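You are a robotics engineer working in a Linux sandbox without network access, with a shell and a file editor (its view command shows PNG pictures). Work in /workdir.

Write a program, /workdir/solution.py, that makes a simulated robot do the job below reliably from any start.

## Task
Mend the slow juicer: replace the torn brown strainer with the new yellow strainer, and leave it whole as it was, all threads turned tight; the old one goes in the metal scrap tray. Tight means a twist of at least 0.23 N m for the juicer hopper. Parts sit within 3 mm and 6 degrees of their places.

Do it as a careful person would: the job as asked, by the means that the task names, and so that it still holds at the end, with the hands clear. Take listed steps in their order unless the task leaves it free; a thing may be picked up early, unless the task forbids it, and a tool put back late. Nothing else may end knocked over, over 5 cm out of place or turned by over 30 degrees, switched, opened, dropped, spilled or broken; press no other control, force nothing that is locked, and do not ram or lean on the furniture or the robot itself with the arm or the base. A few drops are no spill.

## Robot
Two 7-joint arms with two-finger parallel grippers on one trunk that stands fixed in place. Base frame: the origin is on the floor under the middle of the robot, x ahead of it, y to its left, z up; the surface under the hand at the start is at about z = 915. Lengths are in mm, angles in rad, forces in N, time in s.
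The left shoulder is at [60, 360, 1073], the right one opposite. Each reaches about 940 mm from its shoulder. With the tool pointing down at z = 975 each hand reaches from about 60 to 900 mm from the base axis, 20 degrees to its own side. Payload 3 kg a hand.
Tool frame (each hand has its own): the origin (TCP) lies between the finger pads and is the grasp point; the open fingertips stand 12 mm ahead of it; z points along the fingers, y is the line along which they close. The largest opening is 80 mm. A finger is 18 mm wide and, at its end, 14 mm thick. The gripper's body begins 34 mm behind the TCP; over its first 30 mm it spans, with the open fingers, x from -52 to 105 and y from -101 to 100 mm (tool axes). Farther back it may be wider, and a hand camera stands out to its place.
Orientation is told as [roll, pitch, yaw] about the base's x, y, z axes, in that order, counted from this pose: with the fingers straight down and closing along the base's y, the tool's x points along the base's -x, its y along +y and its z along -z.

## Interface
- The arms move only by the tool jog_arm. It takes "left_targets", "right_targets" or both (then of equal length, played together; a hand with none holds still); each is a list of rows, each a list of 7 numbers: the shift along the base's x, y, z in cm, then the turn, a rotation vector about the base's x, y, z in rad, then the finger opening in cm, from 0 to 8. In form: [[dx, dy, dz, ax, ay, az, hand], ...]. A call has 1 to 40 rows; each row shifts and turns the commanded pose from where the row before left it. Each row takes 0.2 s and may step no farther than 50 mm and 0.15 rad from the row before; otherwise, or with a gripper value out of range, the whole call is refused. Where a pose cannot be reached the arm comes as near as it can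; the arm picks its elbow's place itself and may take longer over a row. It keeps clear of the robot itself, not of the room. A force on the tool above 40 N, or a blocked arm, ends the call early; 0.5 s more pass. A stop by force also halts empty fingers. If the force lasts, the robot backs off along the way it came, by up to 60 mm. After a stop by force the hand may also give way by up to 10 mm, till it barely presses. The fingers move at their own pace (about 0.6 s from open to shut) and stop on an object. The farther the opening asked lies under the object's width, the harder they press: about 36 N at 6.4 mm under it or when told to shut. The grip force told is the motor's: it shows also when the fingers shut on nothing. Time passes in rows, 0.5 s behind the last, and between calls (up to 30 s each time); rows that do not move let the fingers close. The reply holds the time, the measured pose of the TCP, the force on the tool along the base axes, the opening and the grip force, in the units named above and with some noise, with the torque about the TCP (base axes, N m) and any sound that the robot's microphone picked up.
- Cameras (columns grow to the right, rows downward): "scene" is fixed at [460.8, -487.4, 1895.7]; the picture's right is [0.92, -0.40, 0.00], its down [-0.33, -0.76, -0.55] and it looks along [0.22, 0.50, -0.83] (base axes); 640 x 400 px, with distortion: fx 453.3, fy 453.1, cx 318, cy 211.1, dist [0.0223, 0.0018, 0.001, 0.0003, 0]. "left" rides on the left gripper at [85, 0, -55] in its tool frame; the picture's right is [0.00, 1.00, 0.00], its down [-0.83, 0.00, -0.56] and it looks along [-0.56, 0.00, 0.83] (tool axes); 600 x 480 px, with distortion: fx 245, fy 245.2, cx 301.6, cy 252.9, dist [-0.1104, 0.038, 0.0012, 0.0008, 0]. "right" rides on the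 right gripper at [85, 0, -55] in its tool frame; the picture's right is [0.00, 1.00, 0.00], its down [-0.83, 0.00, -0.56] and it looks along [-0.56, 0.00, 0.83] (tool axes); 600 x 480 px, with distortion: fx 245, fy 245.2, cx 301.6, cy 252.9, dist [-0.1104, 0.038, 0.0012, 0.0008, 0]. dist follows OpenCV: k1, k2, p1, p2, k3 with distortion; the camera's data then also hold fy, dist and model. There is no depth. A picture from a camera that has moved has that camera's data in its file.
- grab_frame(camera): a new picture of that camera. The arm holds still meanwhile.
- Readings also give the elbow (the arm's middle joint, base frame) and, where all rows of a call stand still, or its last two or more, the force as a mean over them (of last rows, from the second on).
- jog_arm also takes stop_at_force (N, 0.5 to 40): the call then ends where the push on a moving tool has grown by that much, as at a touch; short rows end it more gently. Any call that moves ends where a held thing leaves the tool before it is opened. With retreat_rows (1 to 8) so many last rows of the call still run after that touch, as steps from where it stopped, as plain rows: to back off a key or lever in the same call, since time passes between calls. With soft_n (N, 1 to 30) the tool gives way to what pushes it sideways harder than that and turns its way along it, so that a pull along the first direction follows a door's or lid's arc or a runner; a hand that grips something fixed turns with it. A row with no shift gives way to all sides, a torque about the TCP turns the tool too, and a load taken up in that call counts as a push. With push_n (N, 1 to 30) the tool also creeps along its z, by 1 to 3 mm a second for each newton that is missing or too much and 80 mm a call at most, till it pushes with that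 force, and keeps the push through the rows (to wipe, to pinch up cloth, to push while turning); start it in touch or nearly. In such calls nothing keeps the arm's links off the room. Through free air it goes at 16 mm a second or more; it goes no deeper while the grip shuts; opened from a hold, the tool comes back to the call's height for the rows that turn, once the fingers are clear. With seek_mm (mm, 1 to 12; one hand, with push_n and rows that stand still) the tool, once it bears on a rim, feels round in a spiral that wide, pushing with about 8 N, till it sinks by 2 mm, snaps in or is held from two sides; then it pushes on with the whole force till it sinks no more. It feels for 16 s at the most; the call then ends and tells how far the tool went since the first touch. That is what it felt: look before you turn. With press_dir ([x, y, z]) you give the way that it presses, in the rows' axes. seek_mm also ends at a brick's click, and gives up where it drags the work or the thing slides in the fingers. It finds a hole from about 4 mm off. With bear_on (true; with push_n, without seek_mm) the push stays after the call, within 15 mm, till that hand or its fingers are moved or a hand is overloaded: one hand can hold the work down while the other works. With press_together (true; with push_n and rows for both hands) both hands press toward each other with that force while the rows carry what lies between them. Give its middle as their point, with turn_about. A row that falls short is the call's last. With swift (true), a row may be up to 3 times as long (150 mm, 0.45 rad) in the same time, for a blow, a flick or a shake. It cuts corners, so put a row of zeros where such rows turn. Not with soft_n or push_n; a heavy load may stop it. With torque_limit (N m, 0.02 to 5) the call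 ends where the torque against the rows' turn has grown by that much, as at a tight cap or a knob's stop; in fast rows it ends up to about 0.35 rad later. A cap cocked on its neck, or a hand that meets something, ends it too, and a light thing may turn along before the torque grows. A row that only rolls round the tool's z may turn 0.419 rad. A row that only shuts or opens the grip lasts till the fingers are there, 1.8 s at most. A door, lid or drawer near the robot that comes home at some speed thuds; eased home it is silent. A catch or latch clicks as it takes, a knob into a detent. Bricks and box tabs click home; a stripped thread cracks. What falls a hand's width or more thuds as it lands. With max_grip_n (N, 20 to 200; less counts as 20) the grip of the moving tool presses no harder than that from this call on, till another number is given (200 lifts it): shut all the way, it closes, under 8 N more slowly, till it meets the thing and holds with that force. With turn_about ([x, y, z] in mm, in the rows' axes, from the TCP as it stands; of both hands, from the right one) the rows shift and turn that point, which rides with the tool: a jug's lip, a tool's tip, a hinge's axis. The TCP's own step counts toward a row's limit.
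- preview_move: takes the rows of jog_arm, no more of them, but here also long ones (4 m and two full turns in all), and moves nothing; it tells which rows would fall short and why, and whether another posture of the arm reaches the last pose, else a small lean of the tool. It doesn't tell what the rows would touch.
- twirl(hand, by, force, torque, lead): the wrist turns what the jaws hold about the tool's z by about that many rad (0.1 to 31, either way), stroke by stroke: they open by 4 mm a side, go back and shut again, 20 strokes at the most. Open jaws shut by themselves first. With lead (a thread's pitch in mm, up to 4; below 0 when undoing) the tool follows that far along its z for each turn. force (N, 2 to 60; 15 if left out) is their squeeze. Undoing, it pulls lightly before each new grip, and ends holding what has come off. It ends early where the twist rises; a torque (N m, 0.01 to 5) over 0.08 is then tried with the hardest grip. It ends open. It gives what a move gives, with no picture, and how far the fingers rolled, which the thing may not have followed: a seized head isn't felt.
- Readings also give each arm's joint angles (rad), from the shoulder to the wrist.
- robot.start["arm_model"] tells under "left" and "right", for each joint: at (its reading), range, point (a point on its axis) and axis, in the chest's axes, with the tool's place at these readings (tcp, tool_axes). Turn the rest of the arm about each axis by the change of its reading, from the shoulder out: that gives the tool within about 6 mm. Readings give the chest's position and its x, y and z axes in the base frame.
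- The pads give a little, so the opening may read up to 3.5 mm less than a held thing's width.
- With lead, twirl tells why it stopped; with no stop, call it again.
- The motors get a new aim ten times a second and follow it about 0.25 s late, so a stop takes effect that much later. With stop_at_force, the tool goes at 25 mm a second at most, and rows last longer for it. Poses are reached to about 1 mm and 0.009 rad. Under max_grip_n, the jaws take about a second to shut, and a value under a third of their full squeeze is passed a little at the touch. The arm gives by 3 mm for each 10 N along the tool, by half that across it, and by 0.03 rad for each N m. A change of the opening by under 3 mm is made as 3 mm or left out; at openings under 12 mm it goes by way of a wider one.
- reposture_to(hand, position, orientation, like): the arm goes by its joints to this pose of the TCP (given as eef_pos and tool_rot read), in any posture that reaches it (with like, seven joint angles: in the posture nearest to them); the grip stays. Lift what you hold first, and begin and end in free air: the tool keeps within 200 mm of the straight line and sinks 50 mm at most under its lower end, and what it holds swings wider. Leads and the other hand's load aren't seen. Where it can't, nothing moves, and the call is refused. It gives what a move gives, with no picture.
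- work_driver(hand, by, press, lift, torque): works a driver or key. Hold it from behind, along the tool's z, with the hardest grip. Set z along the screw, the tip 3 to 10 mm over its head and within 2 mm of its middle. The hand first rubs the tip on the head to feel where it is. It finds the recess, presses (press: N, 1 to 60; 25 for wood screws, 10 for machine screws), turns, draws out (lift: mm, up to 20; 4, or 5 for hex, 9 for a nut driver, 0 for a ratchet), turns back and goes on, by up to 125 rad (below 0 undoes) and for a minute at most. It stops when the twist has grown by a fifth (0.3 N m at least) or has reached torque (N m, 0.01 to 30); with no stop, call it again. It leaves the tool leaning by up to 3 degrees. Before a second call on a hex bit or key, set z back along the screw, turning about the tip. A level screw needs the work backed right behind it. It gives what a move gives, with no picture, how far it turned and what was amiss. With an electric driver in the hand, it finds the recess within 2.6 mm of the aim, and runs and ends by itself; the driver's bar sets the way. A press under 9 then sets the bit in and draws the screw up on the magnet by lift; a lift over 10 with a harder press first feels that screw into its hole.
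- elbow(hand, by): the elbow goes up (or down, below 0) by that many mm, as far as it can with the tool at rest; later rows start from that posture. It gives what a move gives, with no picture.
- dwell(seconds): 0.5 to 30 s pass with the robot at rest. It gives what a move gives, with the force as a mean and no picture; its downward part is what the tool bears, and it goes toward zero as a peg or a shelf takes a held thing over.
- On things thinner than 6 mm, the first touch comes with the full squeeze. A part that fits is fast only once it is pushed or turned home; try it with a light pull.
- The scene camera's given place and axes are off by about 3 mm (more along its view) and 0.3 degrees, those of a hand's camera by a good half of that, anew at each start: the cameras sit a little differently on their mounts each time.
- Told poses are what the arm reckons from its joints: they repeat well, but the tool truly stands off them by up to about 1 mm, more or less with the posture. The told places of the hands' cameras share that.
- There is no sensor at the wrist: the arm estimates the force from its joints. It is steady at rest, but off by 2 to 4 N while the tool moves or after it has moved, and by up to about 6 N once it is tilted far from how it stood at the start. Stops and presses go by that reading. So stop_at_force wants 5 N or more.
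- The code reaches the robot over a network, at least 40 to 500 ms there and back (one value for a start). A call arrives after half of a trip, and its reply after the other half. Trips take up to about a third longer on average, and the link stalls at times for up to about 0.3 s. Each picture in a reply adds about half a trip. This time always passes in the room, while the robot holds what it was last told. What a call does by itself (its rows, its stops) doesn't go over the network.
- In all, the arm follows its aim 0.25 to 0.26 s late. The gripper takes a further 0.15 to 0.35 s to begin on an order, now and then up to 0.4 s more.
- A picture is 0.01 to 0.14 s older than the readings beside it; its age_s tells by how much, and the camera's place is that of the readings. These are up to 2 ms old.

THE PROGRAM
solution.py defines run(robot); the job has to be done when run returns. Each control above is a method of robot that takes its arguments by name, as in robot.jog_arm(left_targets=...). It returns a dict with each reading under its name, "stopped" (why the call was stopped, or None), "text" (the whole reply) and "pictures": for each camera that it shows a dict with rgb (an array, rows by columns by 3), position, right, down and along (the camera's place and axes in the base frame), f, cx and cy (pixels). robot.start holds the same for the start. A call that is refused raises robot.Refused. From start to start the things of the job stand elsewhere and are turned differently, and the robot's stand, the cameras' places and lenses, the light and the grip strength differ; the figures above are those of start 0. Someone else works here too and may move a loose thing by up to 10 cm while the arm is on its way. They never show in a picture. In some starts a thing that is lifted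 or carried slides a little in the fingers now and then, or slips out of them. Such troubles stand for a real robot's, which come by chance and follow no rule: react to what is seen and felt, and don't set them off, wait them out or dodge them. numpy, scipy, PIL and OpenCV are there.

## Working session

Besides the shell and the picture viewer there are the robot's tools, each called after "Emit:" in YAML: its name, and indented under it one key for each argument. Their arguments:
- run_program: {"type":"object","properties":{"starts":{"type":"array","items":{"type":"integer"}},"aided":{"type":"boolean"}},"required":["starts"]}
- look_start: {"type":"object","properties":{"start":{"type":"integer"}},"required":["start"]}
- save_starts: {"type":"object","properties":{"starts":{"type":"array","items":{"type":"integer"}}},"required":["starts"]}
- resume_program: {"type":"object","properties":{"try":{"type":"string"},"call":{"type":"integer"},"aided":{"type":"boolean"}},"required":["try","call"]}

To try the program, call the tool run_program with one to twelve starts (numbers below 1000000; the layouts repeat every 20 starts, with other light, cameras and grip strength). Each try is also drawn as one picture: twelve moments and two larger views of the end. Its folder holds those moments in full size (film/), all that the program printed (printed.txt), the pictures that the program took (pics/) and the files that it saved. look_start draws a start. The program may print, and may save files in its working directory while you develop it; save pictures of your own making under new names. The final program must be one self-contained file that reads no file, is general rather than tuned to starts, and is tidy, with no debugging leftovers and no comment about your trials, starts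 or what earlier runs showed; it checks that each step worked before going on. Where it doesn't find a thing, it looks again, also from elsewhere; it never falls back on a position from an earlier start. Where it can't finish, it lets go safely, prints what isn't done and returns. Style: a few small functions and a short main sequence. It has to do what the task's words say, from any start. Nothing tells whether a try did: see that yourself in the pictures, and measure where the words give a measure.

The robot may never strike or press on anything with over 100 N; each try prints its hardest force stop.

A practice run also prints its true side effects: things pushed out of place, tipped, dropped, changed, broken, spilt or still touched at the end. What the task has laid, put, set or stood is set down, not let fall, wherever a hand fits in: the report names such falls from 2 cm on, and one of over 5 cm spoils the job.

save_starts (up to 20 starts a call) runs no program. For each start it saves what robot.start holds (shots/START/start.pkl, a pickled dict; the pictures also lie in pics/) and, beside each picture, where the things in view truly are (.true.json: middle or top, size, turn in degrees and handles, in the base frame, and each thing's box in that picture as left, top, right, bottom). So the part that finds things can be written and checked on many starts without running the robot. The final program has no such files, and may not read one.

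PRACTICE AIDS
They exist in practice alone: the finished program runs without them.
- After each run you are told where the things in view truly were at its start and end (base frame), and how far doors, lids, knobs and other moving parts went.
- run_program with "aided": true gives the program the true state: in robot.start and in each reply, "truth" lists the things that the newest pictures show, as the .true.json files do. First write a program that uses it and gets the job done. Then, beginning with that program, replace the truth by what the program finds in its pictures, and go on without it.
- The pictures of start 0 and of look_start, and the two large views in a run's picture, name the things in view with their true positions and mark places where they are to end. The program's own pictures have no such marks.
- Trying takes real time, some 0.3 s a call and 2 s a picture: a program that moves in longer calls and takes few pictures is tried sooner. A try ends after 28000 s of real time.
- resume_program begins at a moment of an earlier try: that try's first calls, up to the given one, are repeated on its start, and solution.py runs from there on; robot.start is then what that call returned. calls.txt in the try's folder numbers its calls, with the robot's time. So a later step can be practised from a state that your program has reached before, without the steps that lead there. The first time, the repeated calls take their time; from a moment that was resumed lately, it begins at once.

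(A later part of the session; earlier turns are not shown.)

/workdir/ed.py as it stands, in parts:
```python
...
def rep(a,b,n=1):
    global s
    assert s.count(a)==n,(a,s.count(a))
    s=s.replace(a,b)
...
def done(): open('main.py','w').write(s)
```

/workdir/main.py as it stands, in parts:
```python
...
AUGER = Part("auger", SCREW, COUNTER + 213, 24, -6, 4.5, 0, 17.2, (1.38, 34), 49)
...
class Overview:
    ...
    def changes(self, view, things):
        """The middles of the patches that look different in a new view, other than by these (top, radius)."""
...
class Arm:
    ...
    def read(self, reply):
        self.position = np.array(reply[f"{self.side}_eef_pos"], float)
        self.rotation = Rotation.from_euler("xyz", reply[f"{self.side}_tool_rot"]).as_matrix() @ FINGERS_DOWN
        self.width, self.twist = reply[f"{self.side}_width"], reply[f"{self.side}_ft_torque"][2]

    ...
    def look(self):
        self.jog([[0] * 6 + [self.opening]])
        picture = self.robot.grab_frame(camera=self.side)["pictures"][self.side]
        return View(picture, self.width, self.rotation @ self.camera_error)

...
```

```bash
cd /workdir && sed -n 640,944p main.py; cat dbg_tail.py; cat lg.sh; cat ed.py
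```

```text
        things += [(self.seat(PUSHER) + 8 * UP, 40), (self.seat(OLD) + 35 * UP, 85)]
        yield from sorted(self.overviews[arm].changes(arm.look(), things), key=partial(apart, last))[:5]
        yield last

    def find_juicer_again(self, arm):
        part = next(p for p in (HOPPER, NEW, OLD, BOWL) if p in self.poses and self.in_juicer(self.poses[p][0]))
        for view in self.look_over(arm, self.seat(part)):
            found = locate([view], part.shape, self.seat(part), 150)
            if found:
                return self.shift_juicer(found[0])
        raise Setback("the juicer was not found")

    def note(self, part, pose):
        """Record a part's pose and tell whether it is seated; the wide ones then show where the juicer stands."""
        top, axis = pose
        wide = radius(part) > 40
        seated = apart(top, self.juicer) < (40 if wide else 4) and abs(top[2] - part.seat) < 2.2 and axis[2] > 0.998
        if seated and wide:
            self.shift_juicer(top * LEVEL)
        self.poses[part] = pose
        return seated

    def stance(self, arm, part):
        """Choose how to hold a part: within reach at both ends of its way, and clear of the juicer."""
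        top, axis = self.poses[part]
        places = self.free_places(arm, part) if self.in_juicer(top) else [(0, at_height(top, COUNTER))]
        if not places:
            raise DeadEnd(f"there is no room for the {part.name}")
        arm.rest, over_juicer = places[0], at_height(self.juicer, self.floor(self.juicer, part))
        ends = top + 22 * UP, arm.rest[1] + (height(part) + 22) * UP, over_juicer
        *_, rotation, arm.spin = self.clearest(arm, part, [
            (abs(lean) + 0.15 * abs(spin), top + part.grip * UP, arm.facing(top, spin, lean), spin)
            for spin in arm.spins for lean in 0.05 * np.arange(-9, 10)
            if all(arm.reaches(end, arm.facing(end, spin, lean)) for end in ends)])
        return tipped_to(axis) @ rotation

    def approach(self, arm, part):
        """Hover over a part, following it until a close look confirms its pose; returns the tool's rotation."""
        for _ in range(5):
            top, axis = self.poses[part]
            rotation = self.stance(arm, part)
            self.travel(arm, top + 44 * axis + 15 * rotation[:, 0], rotation)
            close = locate([arm.look()], part.shape, top, 30)
            if close:
                self.note(part, close)
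                if np.linalg.norm(close[0] - top) < 5 and np.linalg.norm(close[1] - axis) < 0.1:
                    return turn(np.cross(axis, close[1])) @ rotation
            elif self.in_juicer(top):
                self.find_juicer_again(arm)
            else:
                break
        raise Setback(f"the {part.name} is not where it was expected")

    def grasp(self, arm, part, start, place, rotation, by_body=False):
        """Slide the fingers from the start to their place on a part, and take hold of it."""
        self.travel(arm, start, rotation)
        arm.settle(start, rotation)
        arm.move(place, step=4, touch=10)
        if np.linalg.norm(place - arm.position) > 3:
            raise Setback(f"the fingers met something on their way to the {part.name}")
        arm.fingers(part.body / 10 - 1.4 if by_body else part.firm)
        if abs(arm.width - (part.body if by_body else part.width)) > (9 if by_body else 3):
            raise Setback(f"the fingers missed the {part.name}")
        top, axis = self.poses.pop(part)
        arm.load, arm.load_width = part, arm.width
        arm.load_axis = unit(axis @ arm.rotation * [1, 0, 1])  # the fingers have centred it
        arm.load_top = (top - arm.position) @ arm.rotation * [1, 0, 1]

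    def pick(self, arm, part):
        arm.fingers(part.loose)
        rotation = self.approach(arm, part)
        top, axis = self.poses[part]
        self.grasp(arm, part, top + 22 * axis, top + part.grip * axis, rotation)
        if part is HOPPER and self.in_juicer(top):
            arm.screw(0.2, sink=4)  # pressed down, the juicer stays put while the thread comes loose
            arm.screw(THREAD_TURN, sink=-4)
        start = arm.position
        self.lift(arm, part.entry + 5 if self.in_juicer(top) else 20)
        if arm.measure_load(arm.look()) > 6 or part.width - arm.width > 1.7:
            arm.move(start, step=3, touch=7)
            arm.release()
            self.poses[part] = top, axis
            raise Setback(f"the {part.name} has slid in the fingers")

    def fallen_grips(self, arm, part):
        """(reluctance, place, rotation, by_body) for a lying part. Only from aslant at its top can it be stood up."""
        top, axis = self.poses[part]
        end, body = top + part.grip * axis, top - 48 * axis + 5 * UP
        headward, footward = (partial(arm.facing, top, arm.spin_of(top, ahead)) for ahead in (axis, -axis))
        grips = [(0, end, headward(ASLANT), False)]
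        if part.shape is BASKET:
            return grips + [(0.5, top - height(part) * axis + 4 * UP, footward(ASLANT), True)]
        return grips + [(base + 0.3 * np.hypot(lean, roll), place, turn(roll * axis) @ facing(lean), place is body)
                        for base, place, most in ((0.5, end, 0.55), (0.7, body, 0.35))
                        for facing in (headward, footward)
                        for lean in (-0.3, 0, 0.3) for roll in np.linspace(-most, most, 5)]

    def pick_fallen(self, arm, part):
        _, place, rotation, by_body = self.clearest(arm, part, [
            (reluctance + self.clutter(arm, *grip[:2]), *grip) for reluctance, *grip in self.fallen_grips(arm, part)])
        arm.blocked.append((place, rotation))  # should it fail, the next try takes another way
        arm.fingers(min(part.body / 10 + 2.4, 8) if by_body else part.loose)
        top, axis = self.poses[part]
        arm.spin, arm.rest = 0.0, (1.5, at_height(top - 35 * axis, COUNTER))
        way_in = axis if part.shape is BASKET and not by_body else -rotation[:, 2]
        self.grasp(arm, part, place + (40 if by_body else 26) * way_in, place, rotation, by_body)
        arm.blocked.pop()
        self.lift(arm, 20)

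    def lift(self, arm, rise):
        part = arm.load
        if arm.move(arm.position + rise * UP, step=5, touch=15):
            self.poses[part] = arm.release()
            raise Setback(f"the {part.name} did not come free")

    def free_places(self, arm, part):
        """(reluctance, place) for bare places, best first: roomy, in easy reach and well clear of the juicer."""
        places, room = self.overviews[arm].places, self.overviews[arm].room
        for middle, least in self.others(part):
            room = np.minimum(room, apart(places, middle) - least + radius(part) - 20)
        room = room - radius(part)
        away, reach = apart(places, self.juicer), apart(places, arm.shoulder)
        merit = (np.minimum(room, 30) - 0.2 * np.maximum(reach - 740, 0) - 0.3 * np.maximum(620 - reach, 0)
                 + 0.04 * np.minimum(away, 480) - 0.1 * np.maximum(away - 520, 0))
        usable = np.flatnonzero((room >= 8) & (reach < 810) & (reach > 350) & (away > 240))
        usable = usable[np.argsort(-merit[usable])][::1 + len(usable) // 60]
        return [(0.02 * (merit[usable[0]] - merit[k]), places[k]) for k in usable]

    def lower(self, arm, place, rotation):
        """Go over the pose at which the load should rest, feel for the ground and let go; returns its pose."""
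        self.travel(arm, place + 36 * UP, rotation)
        if not arm.move(arm.position - 48 * UP, step=3, touch=7) or arm.position[2] > place[2] + 14:
            arm.blocked.append((place, rotation))
            raise Setback(f"the {arm.load.name} met no ground where it should")
        return arm.release()

    def set_down(self, arm, ground, spin=0.0):
        part, top = arm.load, ground + height(arm.load) * UP
        self.poses[part] = at_height(self.lower(arm, *arm.holding_at(top, spin))[0], top[2]), UP
        arm.move(arm.position + 45 * UP)

    def lay_out(self, arm, places):
        """Lay the load down where, and turned so that, it can be taken by its top from aslant."""
        part, axis, ways = arm.load, arm.rotation @ arm.load_axis, []
        for reluctance, ground in places:
            for ahead in tilted_axes(np.pi / 2, 18):
                top = ground + 35 * ahead + part.fallen[1] * UP
                aslant = top, arm.facing(top, arm.spin_of(top, ahead), ASLANT)
                rotation = turn(UP * (heading(ahead) - heading(axis))) @ arm.rotation
                later = min(self.hindrance(arm, part, *aslant) + self.clutter(arm, *aslant), 5)
                ways.append((reluctance + 2 * later, top - rotation @ arm.load_top, rotation))
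        self.poses[part] = self.lower(arm, *self.clearest(arm, part, ways)[1:])
        arm.move(arm.position + 45 * UP)
        self.find(arm, part)

    def park(self, arm):
        """Put the load down where there is room for the hand: standing, if the way it is held allows that."""
        part = arm.load
        places = [arm.rest] + [(0.5 + reluctance, ground) for reluctance, ground in self.free_places(arm, part)]
        if arm.load_axis[2] > -0.7:
            return self.lay_out(arm, places)
        *_, ground, spin = self.clearest(arm, part, [
            (reluctance + 0.3 * abs(spin), *arm.holding_at(ground + height(part) * UP, spin), ground, spin)
            for reluctance, ground in places for spin in arm.spins - arm.spin])
        self.set_down(arm, ground, spin)

    def scrap(self, arm):
        for _ in range(5):
            self.travel(arm, *arm.holding_at(at_height(self.tray, COUNTER + 200)))
            view = arm.look()
            arm.measure_load(view)
            expected, self.tray = self.tray, locate_tray(view, self.tray, 150, 0.42)
            if self.tray is None:
                self.tray = expected
                raise Setback("the scrap tray was not seen under the hand")
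            if apart(self.tray, expected) < 12:
                break
        self.set_down(arm, at_height(self.tray, TRAY_FLOOR))
        top, _ = self.poses[OLD]
        if not (locate([next(self.look_over(arm, top))], BASKET, top, 12) and self.scrapped(arm)):
            raise Setback("the torn strainer is not in the tray")

    def scrapped(self, arm):
        """Whether the torn strainer, where it was last seen, is within the tray."""
        top, axis = self.poses[OLD]
        middle = top - axis * height(OLD) / 2
        if apart(middle, self.tray) > 100 or self.in_juicer(top):
            return False
        trays = (locate_tray(view, self.tray, 120, 0.42) for view in self.look_over(arm, top))
        self.tray = next((tray for tray in trays if tray is not None), self.tray)
        return apart(middle, self.tray) < 30

    def insert(self, arm):
        """Lower the load into its seat in the juicer; where it catches, lift it and aim anew."""
        part = arm.load
        spin = THREAD_TURN if part is HOPPER else 0.0
        over = self.floor(self.juicer, part) - part.grip
        deep_enough = part.seat + (part.entry - 4 if part is AUGER else part.entry / 2 + 1)
        self.travel(arm, *arm.holding_at(at_height(self.juicer, over)))
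        arm.move(*arm.holding_at(at_height(self.juicer, over), spin))
        for nudge in ([0, 0], [0, 0], [1.3, 0], [-1.3, 0], [0, 1.3], [0, -1.3]):
            view = arm.look()
            if arm.measure_load(view) == np.inf:
                raise Setback(f"the {part.name} sits askew in the fingers")
            neck = part is PUSHER and best_fit([view], FUNNEL, [(self.seat(HOPPER), UP)], (3, 0.5, 0.003))
            seat = at_height(neck[0] if neck else self.juicer, part.seat) + [*nudge, 0]
            ready = arm.holding_at(seat + (part.entry + 8) * UP, spin)
            touched = arm.move(*ready, step=5, touch=7)
            if not touched:
                arm.settle(*ready, arm.load_top - height(part) * arm.load_axis)
                touched = arm.move(arm.position - (part.entry + 15) * UP, step=3, touch=7)
            if arm.load_height() > deep_enough:
                arm.measure_load(arm.look())
            if touched and arm.load_height() < deep_enough:
                return
            self.lift(arm, over - arm.load_height())
        raise Setback(f"the {part.name} does not go into its seat")

    def tighten(self, arm):
        """Press the hopper down and screw it on; returns whether the twist rose enough over the loose thread's."""
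        loose = np.mean([arm.screw(-THREAD_TURN / 4, sink) for sink in (5, 0, 0)])
        twists = [arm.screw(-THREAD_TURN / 4 - 0.06, sink=1)]
        for _ in range(5):
            twists.append(arm.screw(-0.06, sink=1))
            if np.mean(twists[-2:]) - loose > TIGHT:
                return True
        return False

    def install(self, arm):
        part = arm.load
        self.insert(arm)
        fast = part is not HOPPER or self.tighten(arm)
        arm.release()
        self.poses[part] = self.seat(part), UP
        arm.move(at_height(arm.position, part.seat + 44))
        rotation = arm.facing(self.juicer, arm.spin)
        arm.move(self.seat(part) + 44 * UP + 15 * rotation[:, 0], rotation)
        found = locate([arm.look()], part.shape, self.seat(part), 30)
        if not (found and self.note(part, found) and fast):
            raise Setback(f"the {part.name} is not {'seated' if fast else 'tight'}")

    def transfer(self, arm, part, deliver):
        """Pick a part up and deliver it; after a setback, free the hand, look again and start anew."""
        trouble = None
        for _ in range(16):
            try:
                if trouble:
                    self.recover(arm, part)
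                    trouble = None
                    if part is OLD and self.scrapped(arm):
                        return
                if not lies(self.poses[part][1]):
                    self.pick(arm, part)
                    return deliver(arm)
                self.pick_fallen(arm, part)
                self.park(arm)
            except Setback as setback:
                trouble = setback
        raise DeadEnd(trouble or f"the {part.name} could not be stood up")

    def recover(self, arm, part):
        if arm.load:
            self.park(arm)
            return self.find_juicer_again(arm)
        below = self.seat(part) if self.in_juicer(arm.position) else at_height(arm.position, COUNTER + height(part))
        top, _ = self.poses.setdefault(part, (below, UP))
        spread = arm.opening == part.firm > part.loose
        arm.fingers(part.loose if spread else np.clip(arm.width / 10 + 0.5, part.loose, 8))
        arm.move(at_height(arm.position, max(arm.position[2], top[2] + 44)))
        self.find(arm, part)

    def discard_old(self):
        """The arm on the tray's side takes the torn strainer out."""
        self.withdraw(self.left)
        self.calibrate(self.right, BASKET, self.seat(OLD), 48)
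        self.transfer(self.right, OLD, self.scrap)
        self.withdraw(self.right)
        self.find_juicer_again(self.left)

    def finish(self):
        """Put down whatever is still held and take the hands away."""
        for arm in (self.left, self.right):
            try:
                if arm.load:
                    self.park(arm)
                self.withdraw(arm)
            except (Setback, DeadEnd, arm.robot.Refused) as reason:
                print(f"The {arm.side} hand is not clear: {reason}.")


def run(robot):
    job = Job(robot)
    steps = [("find the juicer, the new strainer and the tray", job.survey)]
    steps += [(f"take the {part.name} off", partial(job.transfer, job.left, part, job.park))
              for part in (PUSHER, HOPPER, AUGER)]
    steps += [("put the torn strainer in the tray", job.discard_old)]
    steps += [(f"fit the {part.name}", partial(job.transfer, job.left, part, job.install))
              for part in (NEW, AUGER, HOPPER, PUSHER)]
    try:
        while steps:
            steps[0][1]()
            steps.pop(0)
    except (Setback, DeadEnd, robot.Refused) as reason:
        print(f"Stopped because {reason}. Not done: {'; '.join(name for name, _ in steps)}.")
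    job.finish()


# ======== practice logging (not part of the final program)
import pickle, time as _time, builtins, traceback
_OUT=open('out.txt','w'); _PICS=[]; _TR={}; _N=[0]
def _log(*a): builtins.print(*a,file=_OUT,flush=True)
class _Spy:
    def __init__(s,r): s._r=r; s.start=r.start; s.Refused=r.Refused
    def __getattr__(s,n):
        def f(**kw):
            r=getattr(s._r,n)(**kw); _N[0]+=1
            for t in r.get('truth') or []: _TR[t['name']]=t
            if n!='grab_frame':
                a='right' if 'right_targets' in kw else 'left'
                k=len(kw.get(a+'_targets',[]))
                ex=[l for l in r['text'].split('\n') if not l.startswith(('time','left','right','chest','stopped','stops so'))]
                _log(f"  {_N[0]} {a[0]}{k} t={r['time']} p={r[a+'_eef_pos']} r={r[a+'_tool_rot']} F={r[a+'_wrist_force']} Tz={r[a+'_ft_torque'][2]} w={r[a+'_width']} e={np.round(r[a+'_elbow']).astype(int)}",('STOP '+r['stopped'][8:130]) if r['stopped'] else '',ex or '')
            else: s.truth=r.get('truth')
            return r
        return f
_look=Arm.look
def _l(self):
    v=_look(self); pic=dict(v.picture); pic['png']=cv2.imencode('.png',pic.pop('rgb'))[1]
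    _PICS.append(dict(name=str(len(_PICS)),pic=pic,truth=self.robot.truth or [],p=self.position,R=self.rotation,width=self.width,err=self.camera_error,call=_N[0])); _log('  PIC',len(_PICS)-1); return v
Arm.look=_l
_names={v.profile:k for k,v in list(globals().items()) if isinstance(v,Shape)}
_TN={'EMPTY_BOWL':[('slow juicer',103)],'PLUG':[('juicer pusher',40)],'FUNNEL':[('juicer hopper',42.5)],'WHOLE_LID':[('juicer hopper',42.5)],'SCREW':[('juicer auger',36)],'BASKET':[('new yellow strainer',36),('torn brown strainer',36)]}
_bp=best_pose
def best_pose(views,shape,poses):
    p=_bp(views,shape,poses); n=_names[shape.profile]
    q=p or _bp(views,shape._replace(least=-0.9),poses)
    if shape.least==0: return p
    if q:
        sc=' '.join('%.2f'%likeness([v],shape,*q) for v in views)
        er=[q[0]-h*q[1]-_TR[k]['centre'] for k,h in _TN.get(n,[]) if k in _TR]
        rest=['%.2f'%likeness(views,shape,*o) if o else '-' for o in poses] if len(views)>1 else ''
        _log('  FIT' if p else '  NOFIT',n,sc,q[0].round(1),np.degrees(q[1][:2]).round(1),'err '+str(min(er,key=np.linalg.norm).round(1)) if er else '',*rest)
    else: _log('  NOFIT',n,'no guesses')
    return p
_lt=locate_tray
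def locate_tray(view,centre,half,least):
    sc,m,_=search(view,tray_outline,at_height(centre,TRAY_RIM),half,np.radians(range(0,90,6)))[0]; _log('  TRAY %.2f'%sc,m.round()); return m if sc>least else None
def _wrap(cls,n):
    g=getattr(cls,n)
    def f(self,*a,**k):
        if n!='screw': _log('>',n,*[x.name if isinstance(x,Part) else x.side if isinstance(x,Arm) else x.round(1) for x in a if isinstance(x,(Part,Arm)) or isinstance(x,np.ndarray) and x.ndim==1])
        try: r=g(self,*a,**k)
        except Setback as e:
            if not getattr(e,'told',0): e.told=1; _log('SETBACK',n,e); builtins.print('setback:',e)
            raise
        if n=='calibrate': _log('  CAL',a[0].camera_error.round(1),self.juicer.round(1))
        if n=='screw': _log('  TWIST %.2f'%r,_TR.get('slow juicer',{}).get('yaw'))
        return r
    setattr(cls,n,f)
for _n in [n for n in vars(Job) if n in ('survey','calibrate','find','find_juicer_again','pick','set_down','scrap','insert','tighten','install','recover','finish','pick_fallen','lay_out','grasp')]: _wrap(Job,_n)
_wrap(Arm,'screw')
_ch=Overview.changes
def _c(self,view,things):
    r=_ch(self,view,things); _log('  CHANGES',[m.round()[:2].tolist() for m in r]); _PICS[-1]['things']=things; return r
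Overview.changes=_c
_run=run
INJECT=[]
_pick=Job.pick; _done=set(); _rng=[None]; _plan={}
def _p(self,arm,part):
    counter=not self.in_juicer(self.poses[part][0])
    _pick(self,arm,part)
    if part in _done: return
    if counter and part.name in INJECT:
        _done.add(part); a=_rng[0].uniform(0,6.28)
        arm.move(arm.position+15*UP); arm.move(arm.position,turn(0.6*np.array([np.cos(a),np.sin(a),0]))@arm.rotation)
        arm.load=None; arm.fingers(part.loose); arm.move(arm.position+50*UP); _log('INJECT',part.name,a); raise Setback('injected')
    if part.name+(' in' if counter else ' out') in INJECT: _done.add(part); _plan['left']=_rng[0].uniform(20,330)
Job.pick=_p
_jog=Arm.jog
def _j(self,rows,**o):
    if self.load and 'left' in _plan and not o:
        rows=[list(r) for r in rows]
        for k,r in enumerate(rows):
            _plan['left']-=10*np.linalg.norm(r[:3])
            if _plan['left']<0:
                del _plan['left']; part,self.load=self.load,None; rows=rows[:k+4]+[[0]*7]
                for q in rows[k:]: q[6]=part.loose
                self.opening=part.loose; _jog(self,rows); _log('INJECT',part.name,self.position); builtins.print('drop',INJECT,self.position); raise Setback('injected')
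    return _jog(self,rows,**o)
Arm.jog=_j
def run(robot):
    _rng[0]=np.random.default_rng(int(sum(int(p['rgb'].sum()) for p in (robot.start.get('pictures') or {}).values())))
    if INJECT: INJECT[:]=[INJECT[_rng[0].integers(len(INJECT))]]
    try: _run(_Spy(robot))
    except Exception: _log(traceback.format_exc()); builtins.print(traceback.format_exc()[-900:])
    finally: pickle.dump(_PICS,open('log.pkl','wb')); _log('END')
#!/bin/bash
r=$(ls -d runs/$1_*); echo == $r
grep -vE "^  [0-9]+ [lr][0-9]|^> (recover|find|finish|pick)" $r/out.txt | sed -E 's/ (left|right)//; s/ (auger|pusher|new strainer)$//' | tr -s ' ' | cut -c1-140 | awk '/^ PIC/{p=$2;next} /FIT|CHANG/{print "p" p $0;next} {print}' | sed -n "${3:-1},$2p"
s=open('main.py').read()
def rep(a,b,n=1):
    global s
    assert s.count(a)==n,(a,s.count(a))
    s=s.replace(a,b)
def between(a,b,new):
    global s
    i=s.index(a); j=s.index(b,i); s=s[:i]+new+s[j:]
def done(): open('main.py','w').write(s)
```

```bash
cd /workdir && ls runs | tail -8; for d in $(ls -d runs/*start11 | tail -2); do echo $d; grep -E "CHANG|SETBACK" $d/out.txt | head -8; done
```

```text
073_start19
074_start18
075_start8
076_start22
077_start9
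078_start11
079_start28
080_start118
runs/065_start11
  CHANGES [[549.0, 351.0], [529.0, -149.0], [596.0, 173.0], [777.0, 139.0], [857.0, 25.0], [809.0, 749.0], [846.0, 720.0], [861.0, -135.0], [864.0, -92.0]]
SETBACK lay_out the auger slipped out of the fingers
  CHANGES [[553.0, 342.0], [531.0, -147.0], [708.0, 85.0]]
SETBACK lay_out the auger slipped out of the fingers
  CHANGES [[549.0, 351.0], [531.0, -148.0], [573.0, 247.0], [563.0, 443.0], [598.0, 175.0], [857.0, -9.0], [835.0, 721.0], [844.0, 159.0]]
  CHANGES [[550.0, 351.0], [531.0, -150.0], [755.0, 222.0], [814.0, 746.0], [832.0, 33.0], [862.0, -31.0], [850.0, 706.0], [879.0, 27.0], [915.0, 144.0], [983.0, 148.0]]
runs/078_start11
  CHANGES [[466.0, -148.0], [644.0, 303.0], [531.0, -150.0], [585.0, 197.0], [723.0, 77.0], [785.0, 681.0], [857.0, 76.0], [876.0, -123.0]]
SETBACK find the left hand did not get where it was sent
```

```bash
cd /workdir && cat > e.py <<'EOF'
exec(open('ed.py').read())
rep('''        yield from sorted(self.overviews[arm].changes(arm.look(), things), key=partial(apart, last))[:5]
''','''        changes = [place for place in self.overviews[arm].changes(arm.look(), things) if arm.sign * place[1] > -80]
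        yield from sorted(changes, key=partial(apart, last))[:5]
''')
rep('''((0.5, end, 0.55), (0.7, body, 0.35))''','''((0.5, end, 0.55), (1.0 if part is AUGER else 0.7, body, 0.35))''')
done()
EOF
python3 e.py && awk 'length>120' main.py; python3 -m pyflakes main.py 2>/dev/null; cat main.py dbg_tail.py > solution.py
```

```text
(no output)
```

Emit:
run_program:
  starts: [0,3,7,12,16]
  aided: true

```text
start 0: the program ran to its end; ended at 529 s after 307 calls; force stops 0; side effects: none; picture: runs/081_start0/film.png
truly, at the start (base frame, mm): slow juicer middle [605.0, 88.0, 1017.0], turned -73.0 degrees; new yellow strainer middle [564.0, 348.0, 960.0], turned -91.0 degrees; juicer pusher middle [605.0, 89.0, 1180.0], turned -73.0 degrees; juicer hopper middle [605.0, 89.0, 1152.0], turned -73.0 degrees; torn brown strainer middle [605.0, 89.0, 1082.0], turned -73.0 degrees; scrap tray top [569.0, -218.0, 919.0], turned -122.0 degrees; small white board middle [564.0, 348.0, 919.0], turned -91.0 degrees; orange t-shirt middle [573.0, 569.0, 947.0], its own corners (two of the hem, then the upper outer ends) [[494.0, 565.0, 916.0], [566.0, 573.0, 916.0], [622.0, 471.0, 916.0], [518.0, 646.0, 916.0]], the middle of its top edge [657.0, 546.0, 920.0], 20% lying open
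truly, at the end (base frame, mm): slow juicer middle [606.0, 85.0, 1017.0], turned -78.0 degrees; new yellow strainer middle [606.0, 87.0, 1082.0], turned -120.0 degrees; juicer pusher middle [605.0, 86.0, 1180.0], turned -78.0 degrees; juicer hopper middle [606.0, 86.0, 1152.0], turned -76.0 degrees; torn brown strainer middle [568.0, -219.0, 955.0], turned -94.0 degrees; scrap tray top [569.0, -218.0, 919.0], turned -122.0 degrees; small white board middle [564.0, 348.0, 919.0], turned -91.0 degrees; metal scrap tray middle [569.0, -218.0, 929.0], turned -122.0 degrees
truly, parts that move: hand coffee mill crank turns from 0 (shut) to 360 (open) degrees: 0 at the start, 0 to 0 on the way, 0 at the end; salad spinner lid turns from 0 (shut) to 100 (open) degrees: -0 at the start, -0 to -0 on the way, -0 at the end; salad spinner basket turns from 0 (shut) to 90 (open) degrees: 0 at the start, 0 to 0 on the way, 0 at the end; hand coffee mill grounds drawer slides from 0 (shut) to 75 (open) mm: 0 at the start, 0 to 0 on the way, 0 at the end; salad spinner crank turns from 0 (shut) to 360 (open) degrees: -0 at the start, -0 to -0 on the way, -0 at the end
setback: the pusher slipped out of the fingers

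start 3: the program ran to its end; ended at 405 s after 229 calls; force stops 0; side effects: none; picture: runs/081_start3/film.png
truly, at the start (base frame, mm): slow juicer middle [549.0, 123.0, 1017.0], turned -111.0 degrees; new yellow strainer middle [491.0, 418.0, 960.0], turned -142.0 degrees; juicer pusher middle [550.0, 124.0, 1180.0], turned -111.0 degrees; juicer hopper middle [550.0, 124.0, 1152.0], turned -111.0 degrees; torn brown strainer middle [550.0, 124.0, 1082.0], turned -111.0 degrees; scrap tray top [528.0, -194.0, 919.0], turned -122.0 degrees
truly, at the end (base frame, mm): slow juicer middle [551.0, 121.0, 1017.0], turned -114.0 degrees; new yellow strainer middle [551.0, 122.0, 1082.0], turned -178.0 degrees; juicer pusher middle [550.0, 122.0, 1180.0], turned -110.0 degrees; juicer hopper middle [552.0, 123.0, 1152.0], turned -113.0 degrees; torn brown strainer middle [528.0, -192.0, 955.0], turned -139.0 degrees; scrap tray top [528.0, -194.0, 919.0], turned -122.0 degrees; small white board middle [555.0, 373.0, 919.0], turned -64.0 degrees; metal scrap tray middle [528.0, -194.0, 929.0], turned -122.0 degrees
truly, parts that move: hand coffee mill crank turns from 0 (shut) to 360 (open) degrees: 0 at the start, 0 to 0 on the way, 0 at the end; salad spinner lid turns from 0 (shut) to 100 (open) degrees: -0 at the start, -0 to -0 on the way, -0 at the end; hand coffee mill grounds drawer slides from 0 (shut) to 75 (open) mm: 0 at the start, 0 to 0 on the way, 0 at the end; salad spinner basket turns from 0 (shut) to 90 (open) degrees: 0 at the start, 0 to 0 on the way, 0 at the end; salad spinner crank turns from 0 (shut) to 360 (open) degrees: -0 at the start, -0 to -0 on the way, -0 at the end

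start 7: the program ran to its end; ended at 424 s after 236 calls; force stops 0; side effects: none; picture: runs/081_start7/film.png
truly, at the start (base frame, mm): slow juicer middle [656.0, 33.0, 1017.0], turned -157.0 degrees; new yellow strainer middle [658.0, 331.0, 960.0], turned 12.0 degrees; juicer pusher middle [657.0, 34.0, 1180.0], turned -157.0 degrees; juicer hopper middle [657.0, 34.0, 1152.0], turned -157.0 degrees; torn brown strainer middle [657.0, 34.0, 1082.0], turned -157.0 degrees; scrap tray top [568.0, -210.0, 919.0], turned -65.0 degrees
truly, at the end (base frame, mm): slow juicer middle [655.0, 32.0, 1017.0], turned -163.0 degrees; new yellow strainer middle [656.0, 33.0, 1082.0], turned -20.0 degrees; juicer pusher middle [655.0, 33.0, 1180.0], turned -158.0 degrees; juicer hopper middle [656.0, 33.0, 1152.0], turned -162.0 degrees; torn brown strainer middle [570.0, -210.0, 955.0], turned -174.0 degrees; scrap tray top [568.0, -210.0, 919.0], turned -65.0 degrees; metal scrap tray middle [568.0, -210.0, 929.0], turned -65.0 degrees; small white board middle [621.0, 333.0, 919.0], turned -94.0 degrees
truly, parts that move: salad spinner lid turns from 0 (shut) to 100 (open) degrees: -0 at the start, -0 to -0 on the way, -0 at the end; hand coffee mill grounds drawer slides from 0 (shut) to 75 (open) mm: 0 at the start, 0 to 0 on the way, 0 at the end; salad spinner basket turns from 0 (shut) to 90 (open) degrees: 0 at the start, 0 to 0 on the way, 0 at the end; salad spinner crank turns from 0 (shut) to 360 (open) degrees: -0 at the start, -0 to -0 on the way, -0 at the end

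start 12: the program ran to its end; ended at 441 s after 236 calls; force stops 0; side effects: none; picture: runs/081_start12/film.png
truly, at the start (base frame, mm): slow juicer middle [576.0, 41.0, 1017.0], turned -98.0 degrees; new yellow strainer middle [542.0, 243.0, 957.0], turned -180.0 degrees; juicer pusher middle [576.0, 42.0, 1180.0], turned -98.0 degrees; juicer hopper middle [576.0, 42.0, 1152.0], turned -98.0 degrees; torn brown strainer middle [576.0, 42.0, 1082.0], turned -98.0 degrees; scrap tray top [537.0, -183.0, 919.0], turned -90.0 degrees
truly, at the end (base frame, mm): slow juicer middle [576.0, 41.0, 1017.0], turned -99.0 degrees; new yellow strainer middle [576.0, 42.0, 1082.0], turned 162.0 degrees; juicer pusher middle [576.0, 42.0, 1180.0], turned -98.0 degrees; juicer hopper middle [576.0, 43.0, 1152.0], turned -97.0 degrees; torn brown strainer middle [540.0, -181.0, 955.0], turned -130.0 degrees; scrap tray top [537.0, -183.0, 919.0], turned -90.0 degrees; small white board middle [589.0, 335.0, 919.0], turned -91.0 degrees; metal scrap tray middle [537.0, -183.0, 929.0], turned -90.0 degrees
truly, parts that move: salad spinner lid turns from 0 (shut) to 100 (open) degrees: -0 at the start, -0 to -0 on the way, -0 at the end; hand coffee mill grounds drawer slides from 0 (shut) to 75 (open) mm: 0 at the start, 0 to 0 on the way, 0 at the end; salad spinner basket turns from 0 (shut) to 90 (open) degrees: 0 at the start, 0 to 0 on the way, 0 at the end; salad spinner crank turns from 0 (shut) to 360 (open) degrees: -0 at the start, -0 to -0 on the way, -0 at the end

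start 16: the program ran to its end; ended at 423 s after 242 calls; force stops 0; side effects: none; picture: runs/081_start16/film.png
truly, at the start (base frame, mm): slow juicer middle [592.0, 77.0, 1017.0], turned -107.0 degrees; new yellow strainer middle [543.0, 356.0, 957.0], turned 111.0 degrees; juicer pusher middle [592.0, 78.0, 1180.0], turned -107.0 degrees; juicer hopper middle [592.0, 78.0, 1152.0], turned -107.0 degrees; torn brown strainer middle [592.0, 78.0, 1082.0], turned -107.0 degrees; scrap tray top [547.0, -198.0, 919.0], turned -89.0 degrees
truly, at the end (base frame, mm): slow juicer middle [589.0, 77.0, 1017.0], turned -111.0 degrees; new yellow strainer middle [589.0, 78.0, 1082.0], turned 82.0 degrees; juicer pusher middle [589.0, 78.0, 1180.0], turned -109.0 degrees; juicer hopper middle [589.0, 78.0, 1152.0], turned -110.0 degrees; torn brown strainer middle [547.0, -199.0, 955.0], turned -129.0 degrees; scrap tray top [547.0, -198.0, 919.0], turned -89.0 degrees; metal scrap tray middle [547.0, -198.0, 929.0], turned -89.0 degrees; small white board middle [635.0, 344.0, 919.0], turned -96.0 degrees
truly, parts that move: hand coffee mill crank turns from 0 (shut) to 360 (open) degrees: 0 at the start, 0 to 0 on the way, 0 at the end; salad spinner lid turns from 0 (shut) to 100 (open) degrees: -0 at the start, -0 to -0 on the way, -0 at the end; hand coffee mill grounds drawer slides from 0 (shut) to 75 (open) mm: 0 at the start, 0 to 0 on the way, 0 at the end; salad spinner basket turns from 0 (shut) to 90 (open) degrees: 0 at the start, 0 to 0 on the way, 0 at the end; salad spinner crank turns from 0 (shut) to 360 (open) degrees: -0 at the start, -0 to -0 on the way, -0 at the end
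```

```bash
cd /workdir && cp main.py main_v7.py && cp main.py solution.py && for d in runs/081_*; do echo $d; grep -cE "SETBACK" $d/out.txt; grep -E "SETBACK|NOFIT" $d/out.txt | cut -c1-150 | head; grep TWIST $d/out.txt | tail -6 | tr '\n' ' '; echo; done
```

```text
runs/081_start0
1
SETBACK set_down the pusher slipped out of the fingers
  TWIST 0.07 -73.0   TWIST 0.06 -73.0   TWIST 0.08 -73.0   TWIST 0.06 -73.0   TWIST 0.57 -75.0   TWIST 0.56 -78.0 
runs/081_start12
0
  TWIST 0.04 -98.0   TWIST 0.00 -98.0   TWIST 0.03 -98.0   TWIST 0.04 -98.0   TWIST 0.41 -98.0   TWIST 0.69 -99.0 
runs/081_start16
0
  TWIST -0.18 -107.0   TWIST -0.12 -107.0   TWIST 0.04 -107.0   TWIST 0.01 -107.0   TWIST 0.42 -110.0   TWIST 0.53 -111.0 
runs/081_start3
0
  TWIST 0.15 -111.0   TWIST 0.08 -111.0   TWIST 0.13 -111.0   TWIST 0.12 -111.0   TWIST 0.39 -113.0   TWIST 0.67 -114.0 
runs/081_start7
0
  TWIST 0.02 -157.0   TWIST 0.00 -157.0   TWIST -0.04 -157.0   TWIST 0.14 -157.0   TWIST 0.47 -160.0   TWIST 0.74 -163.0 
```

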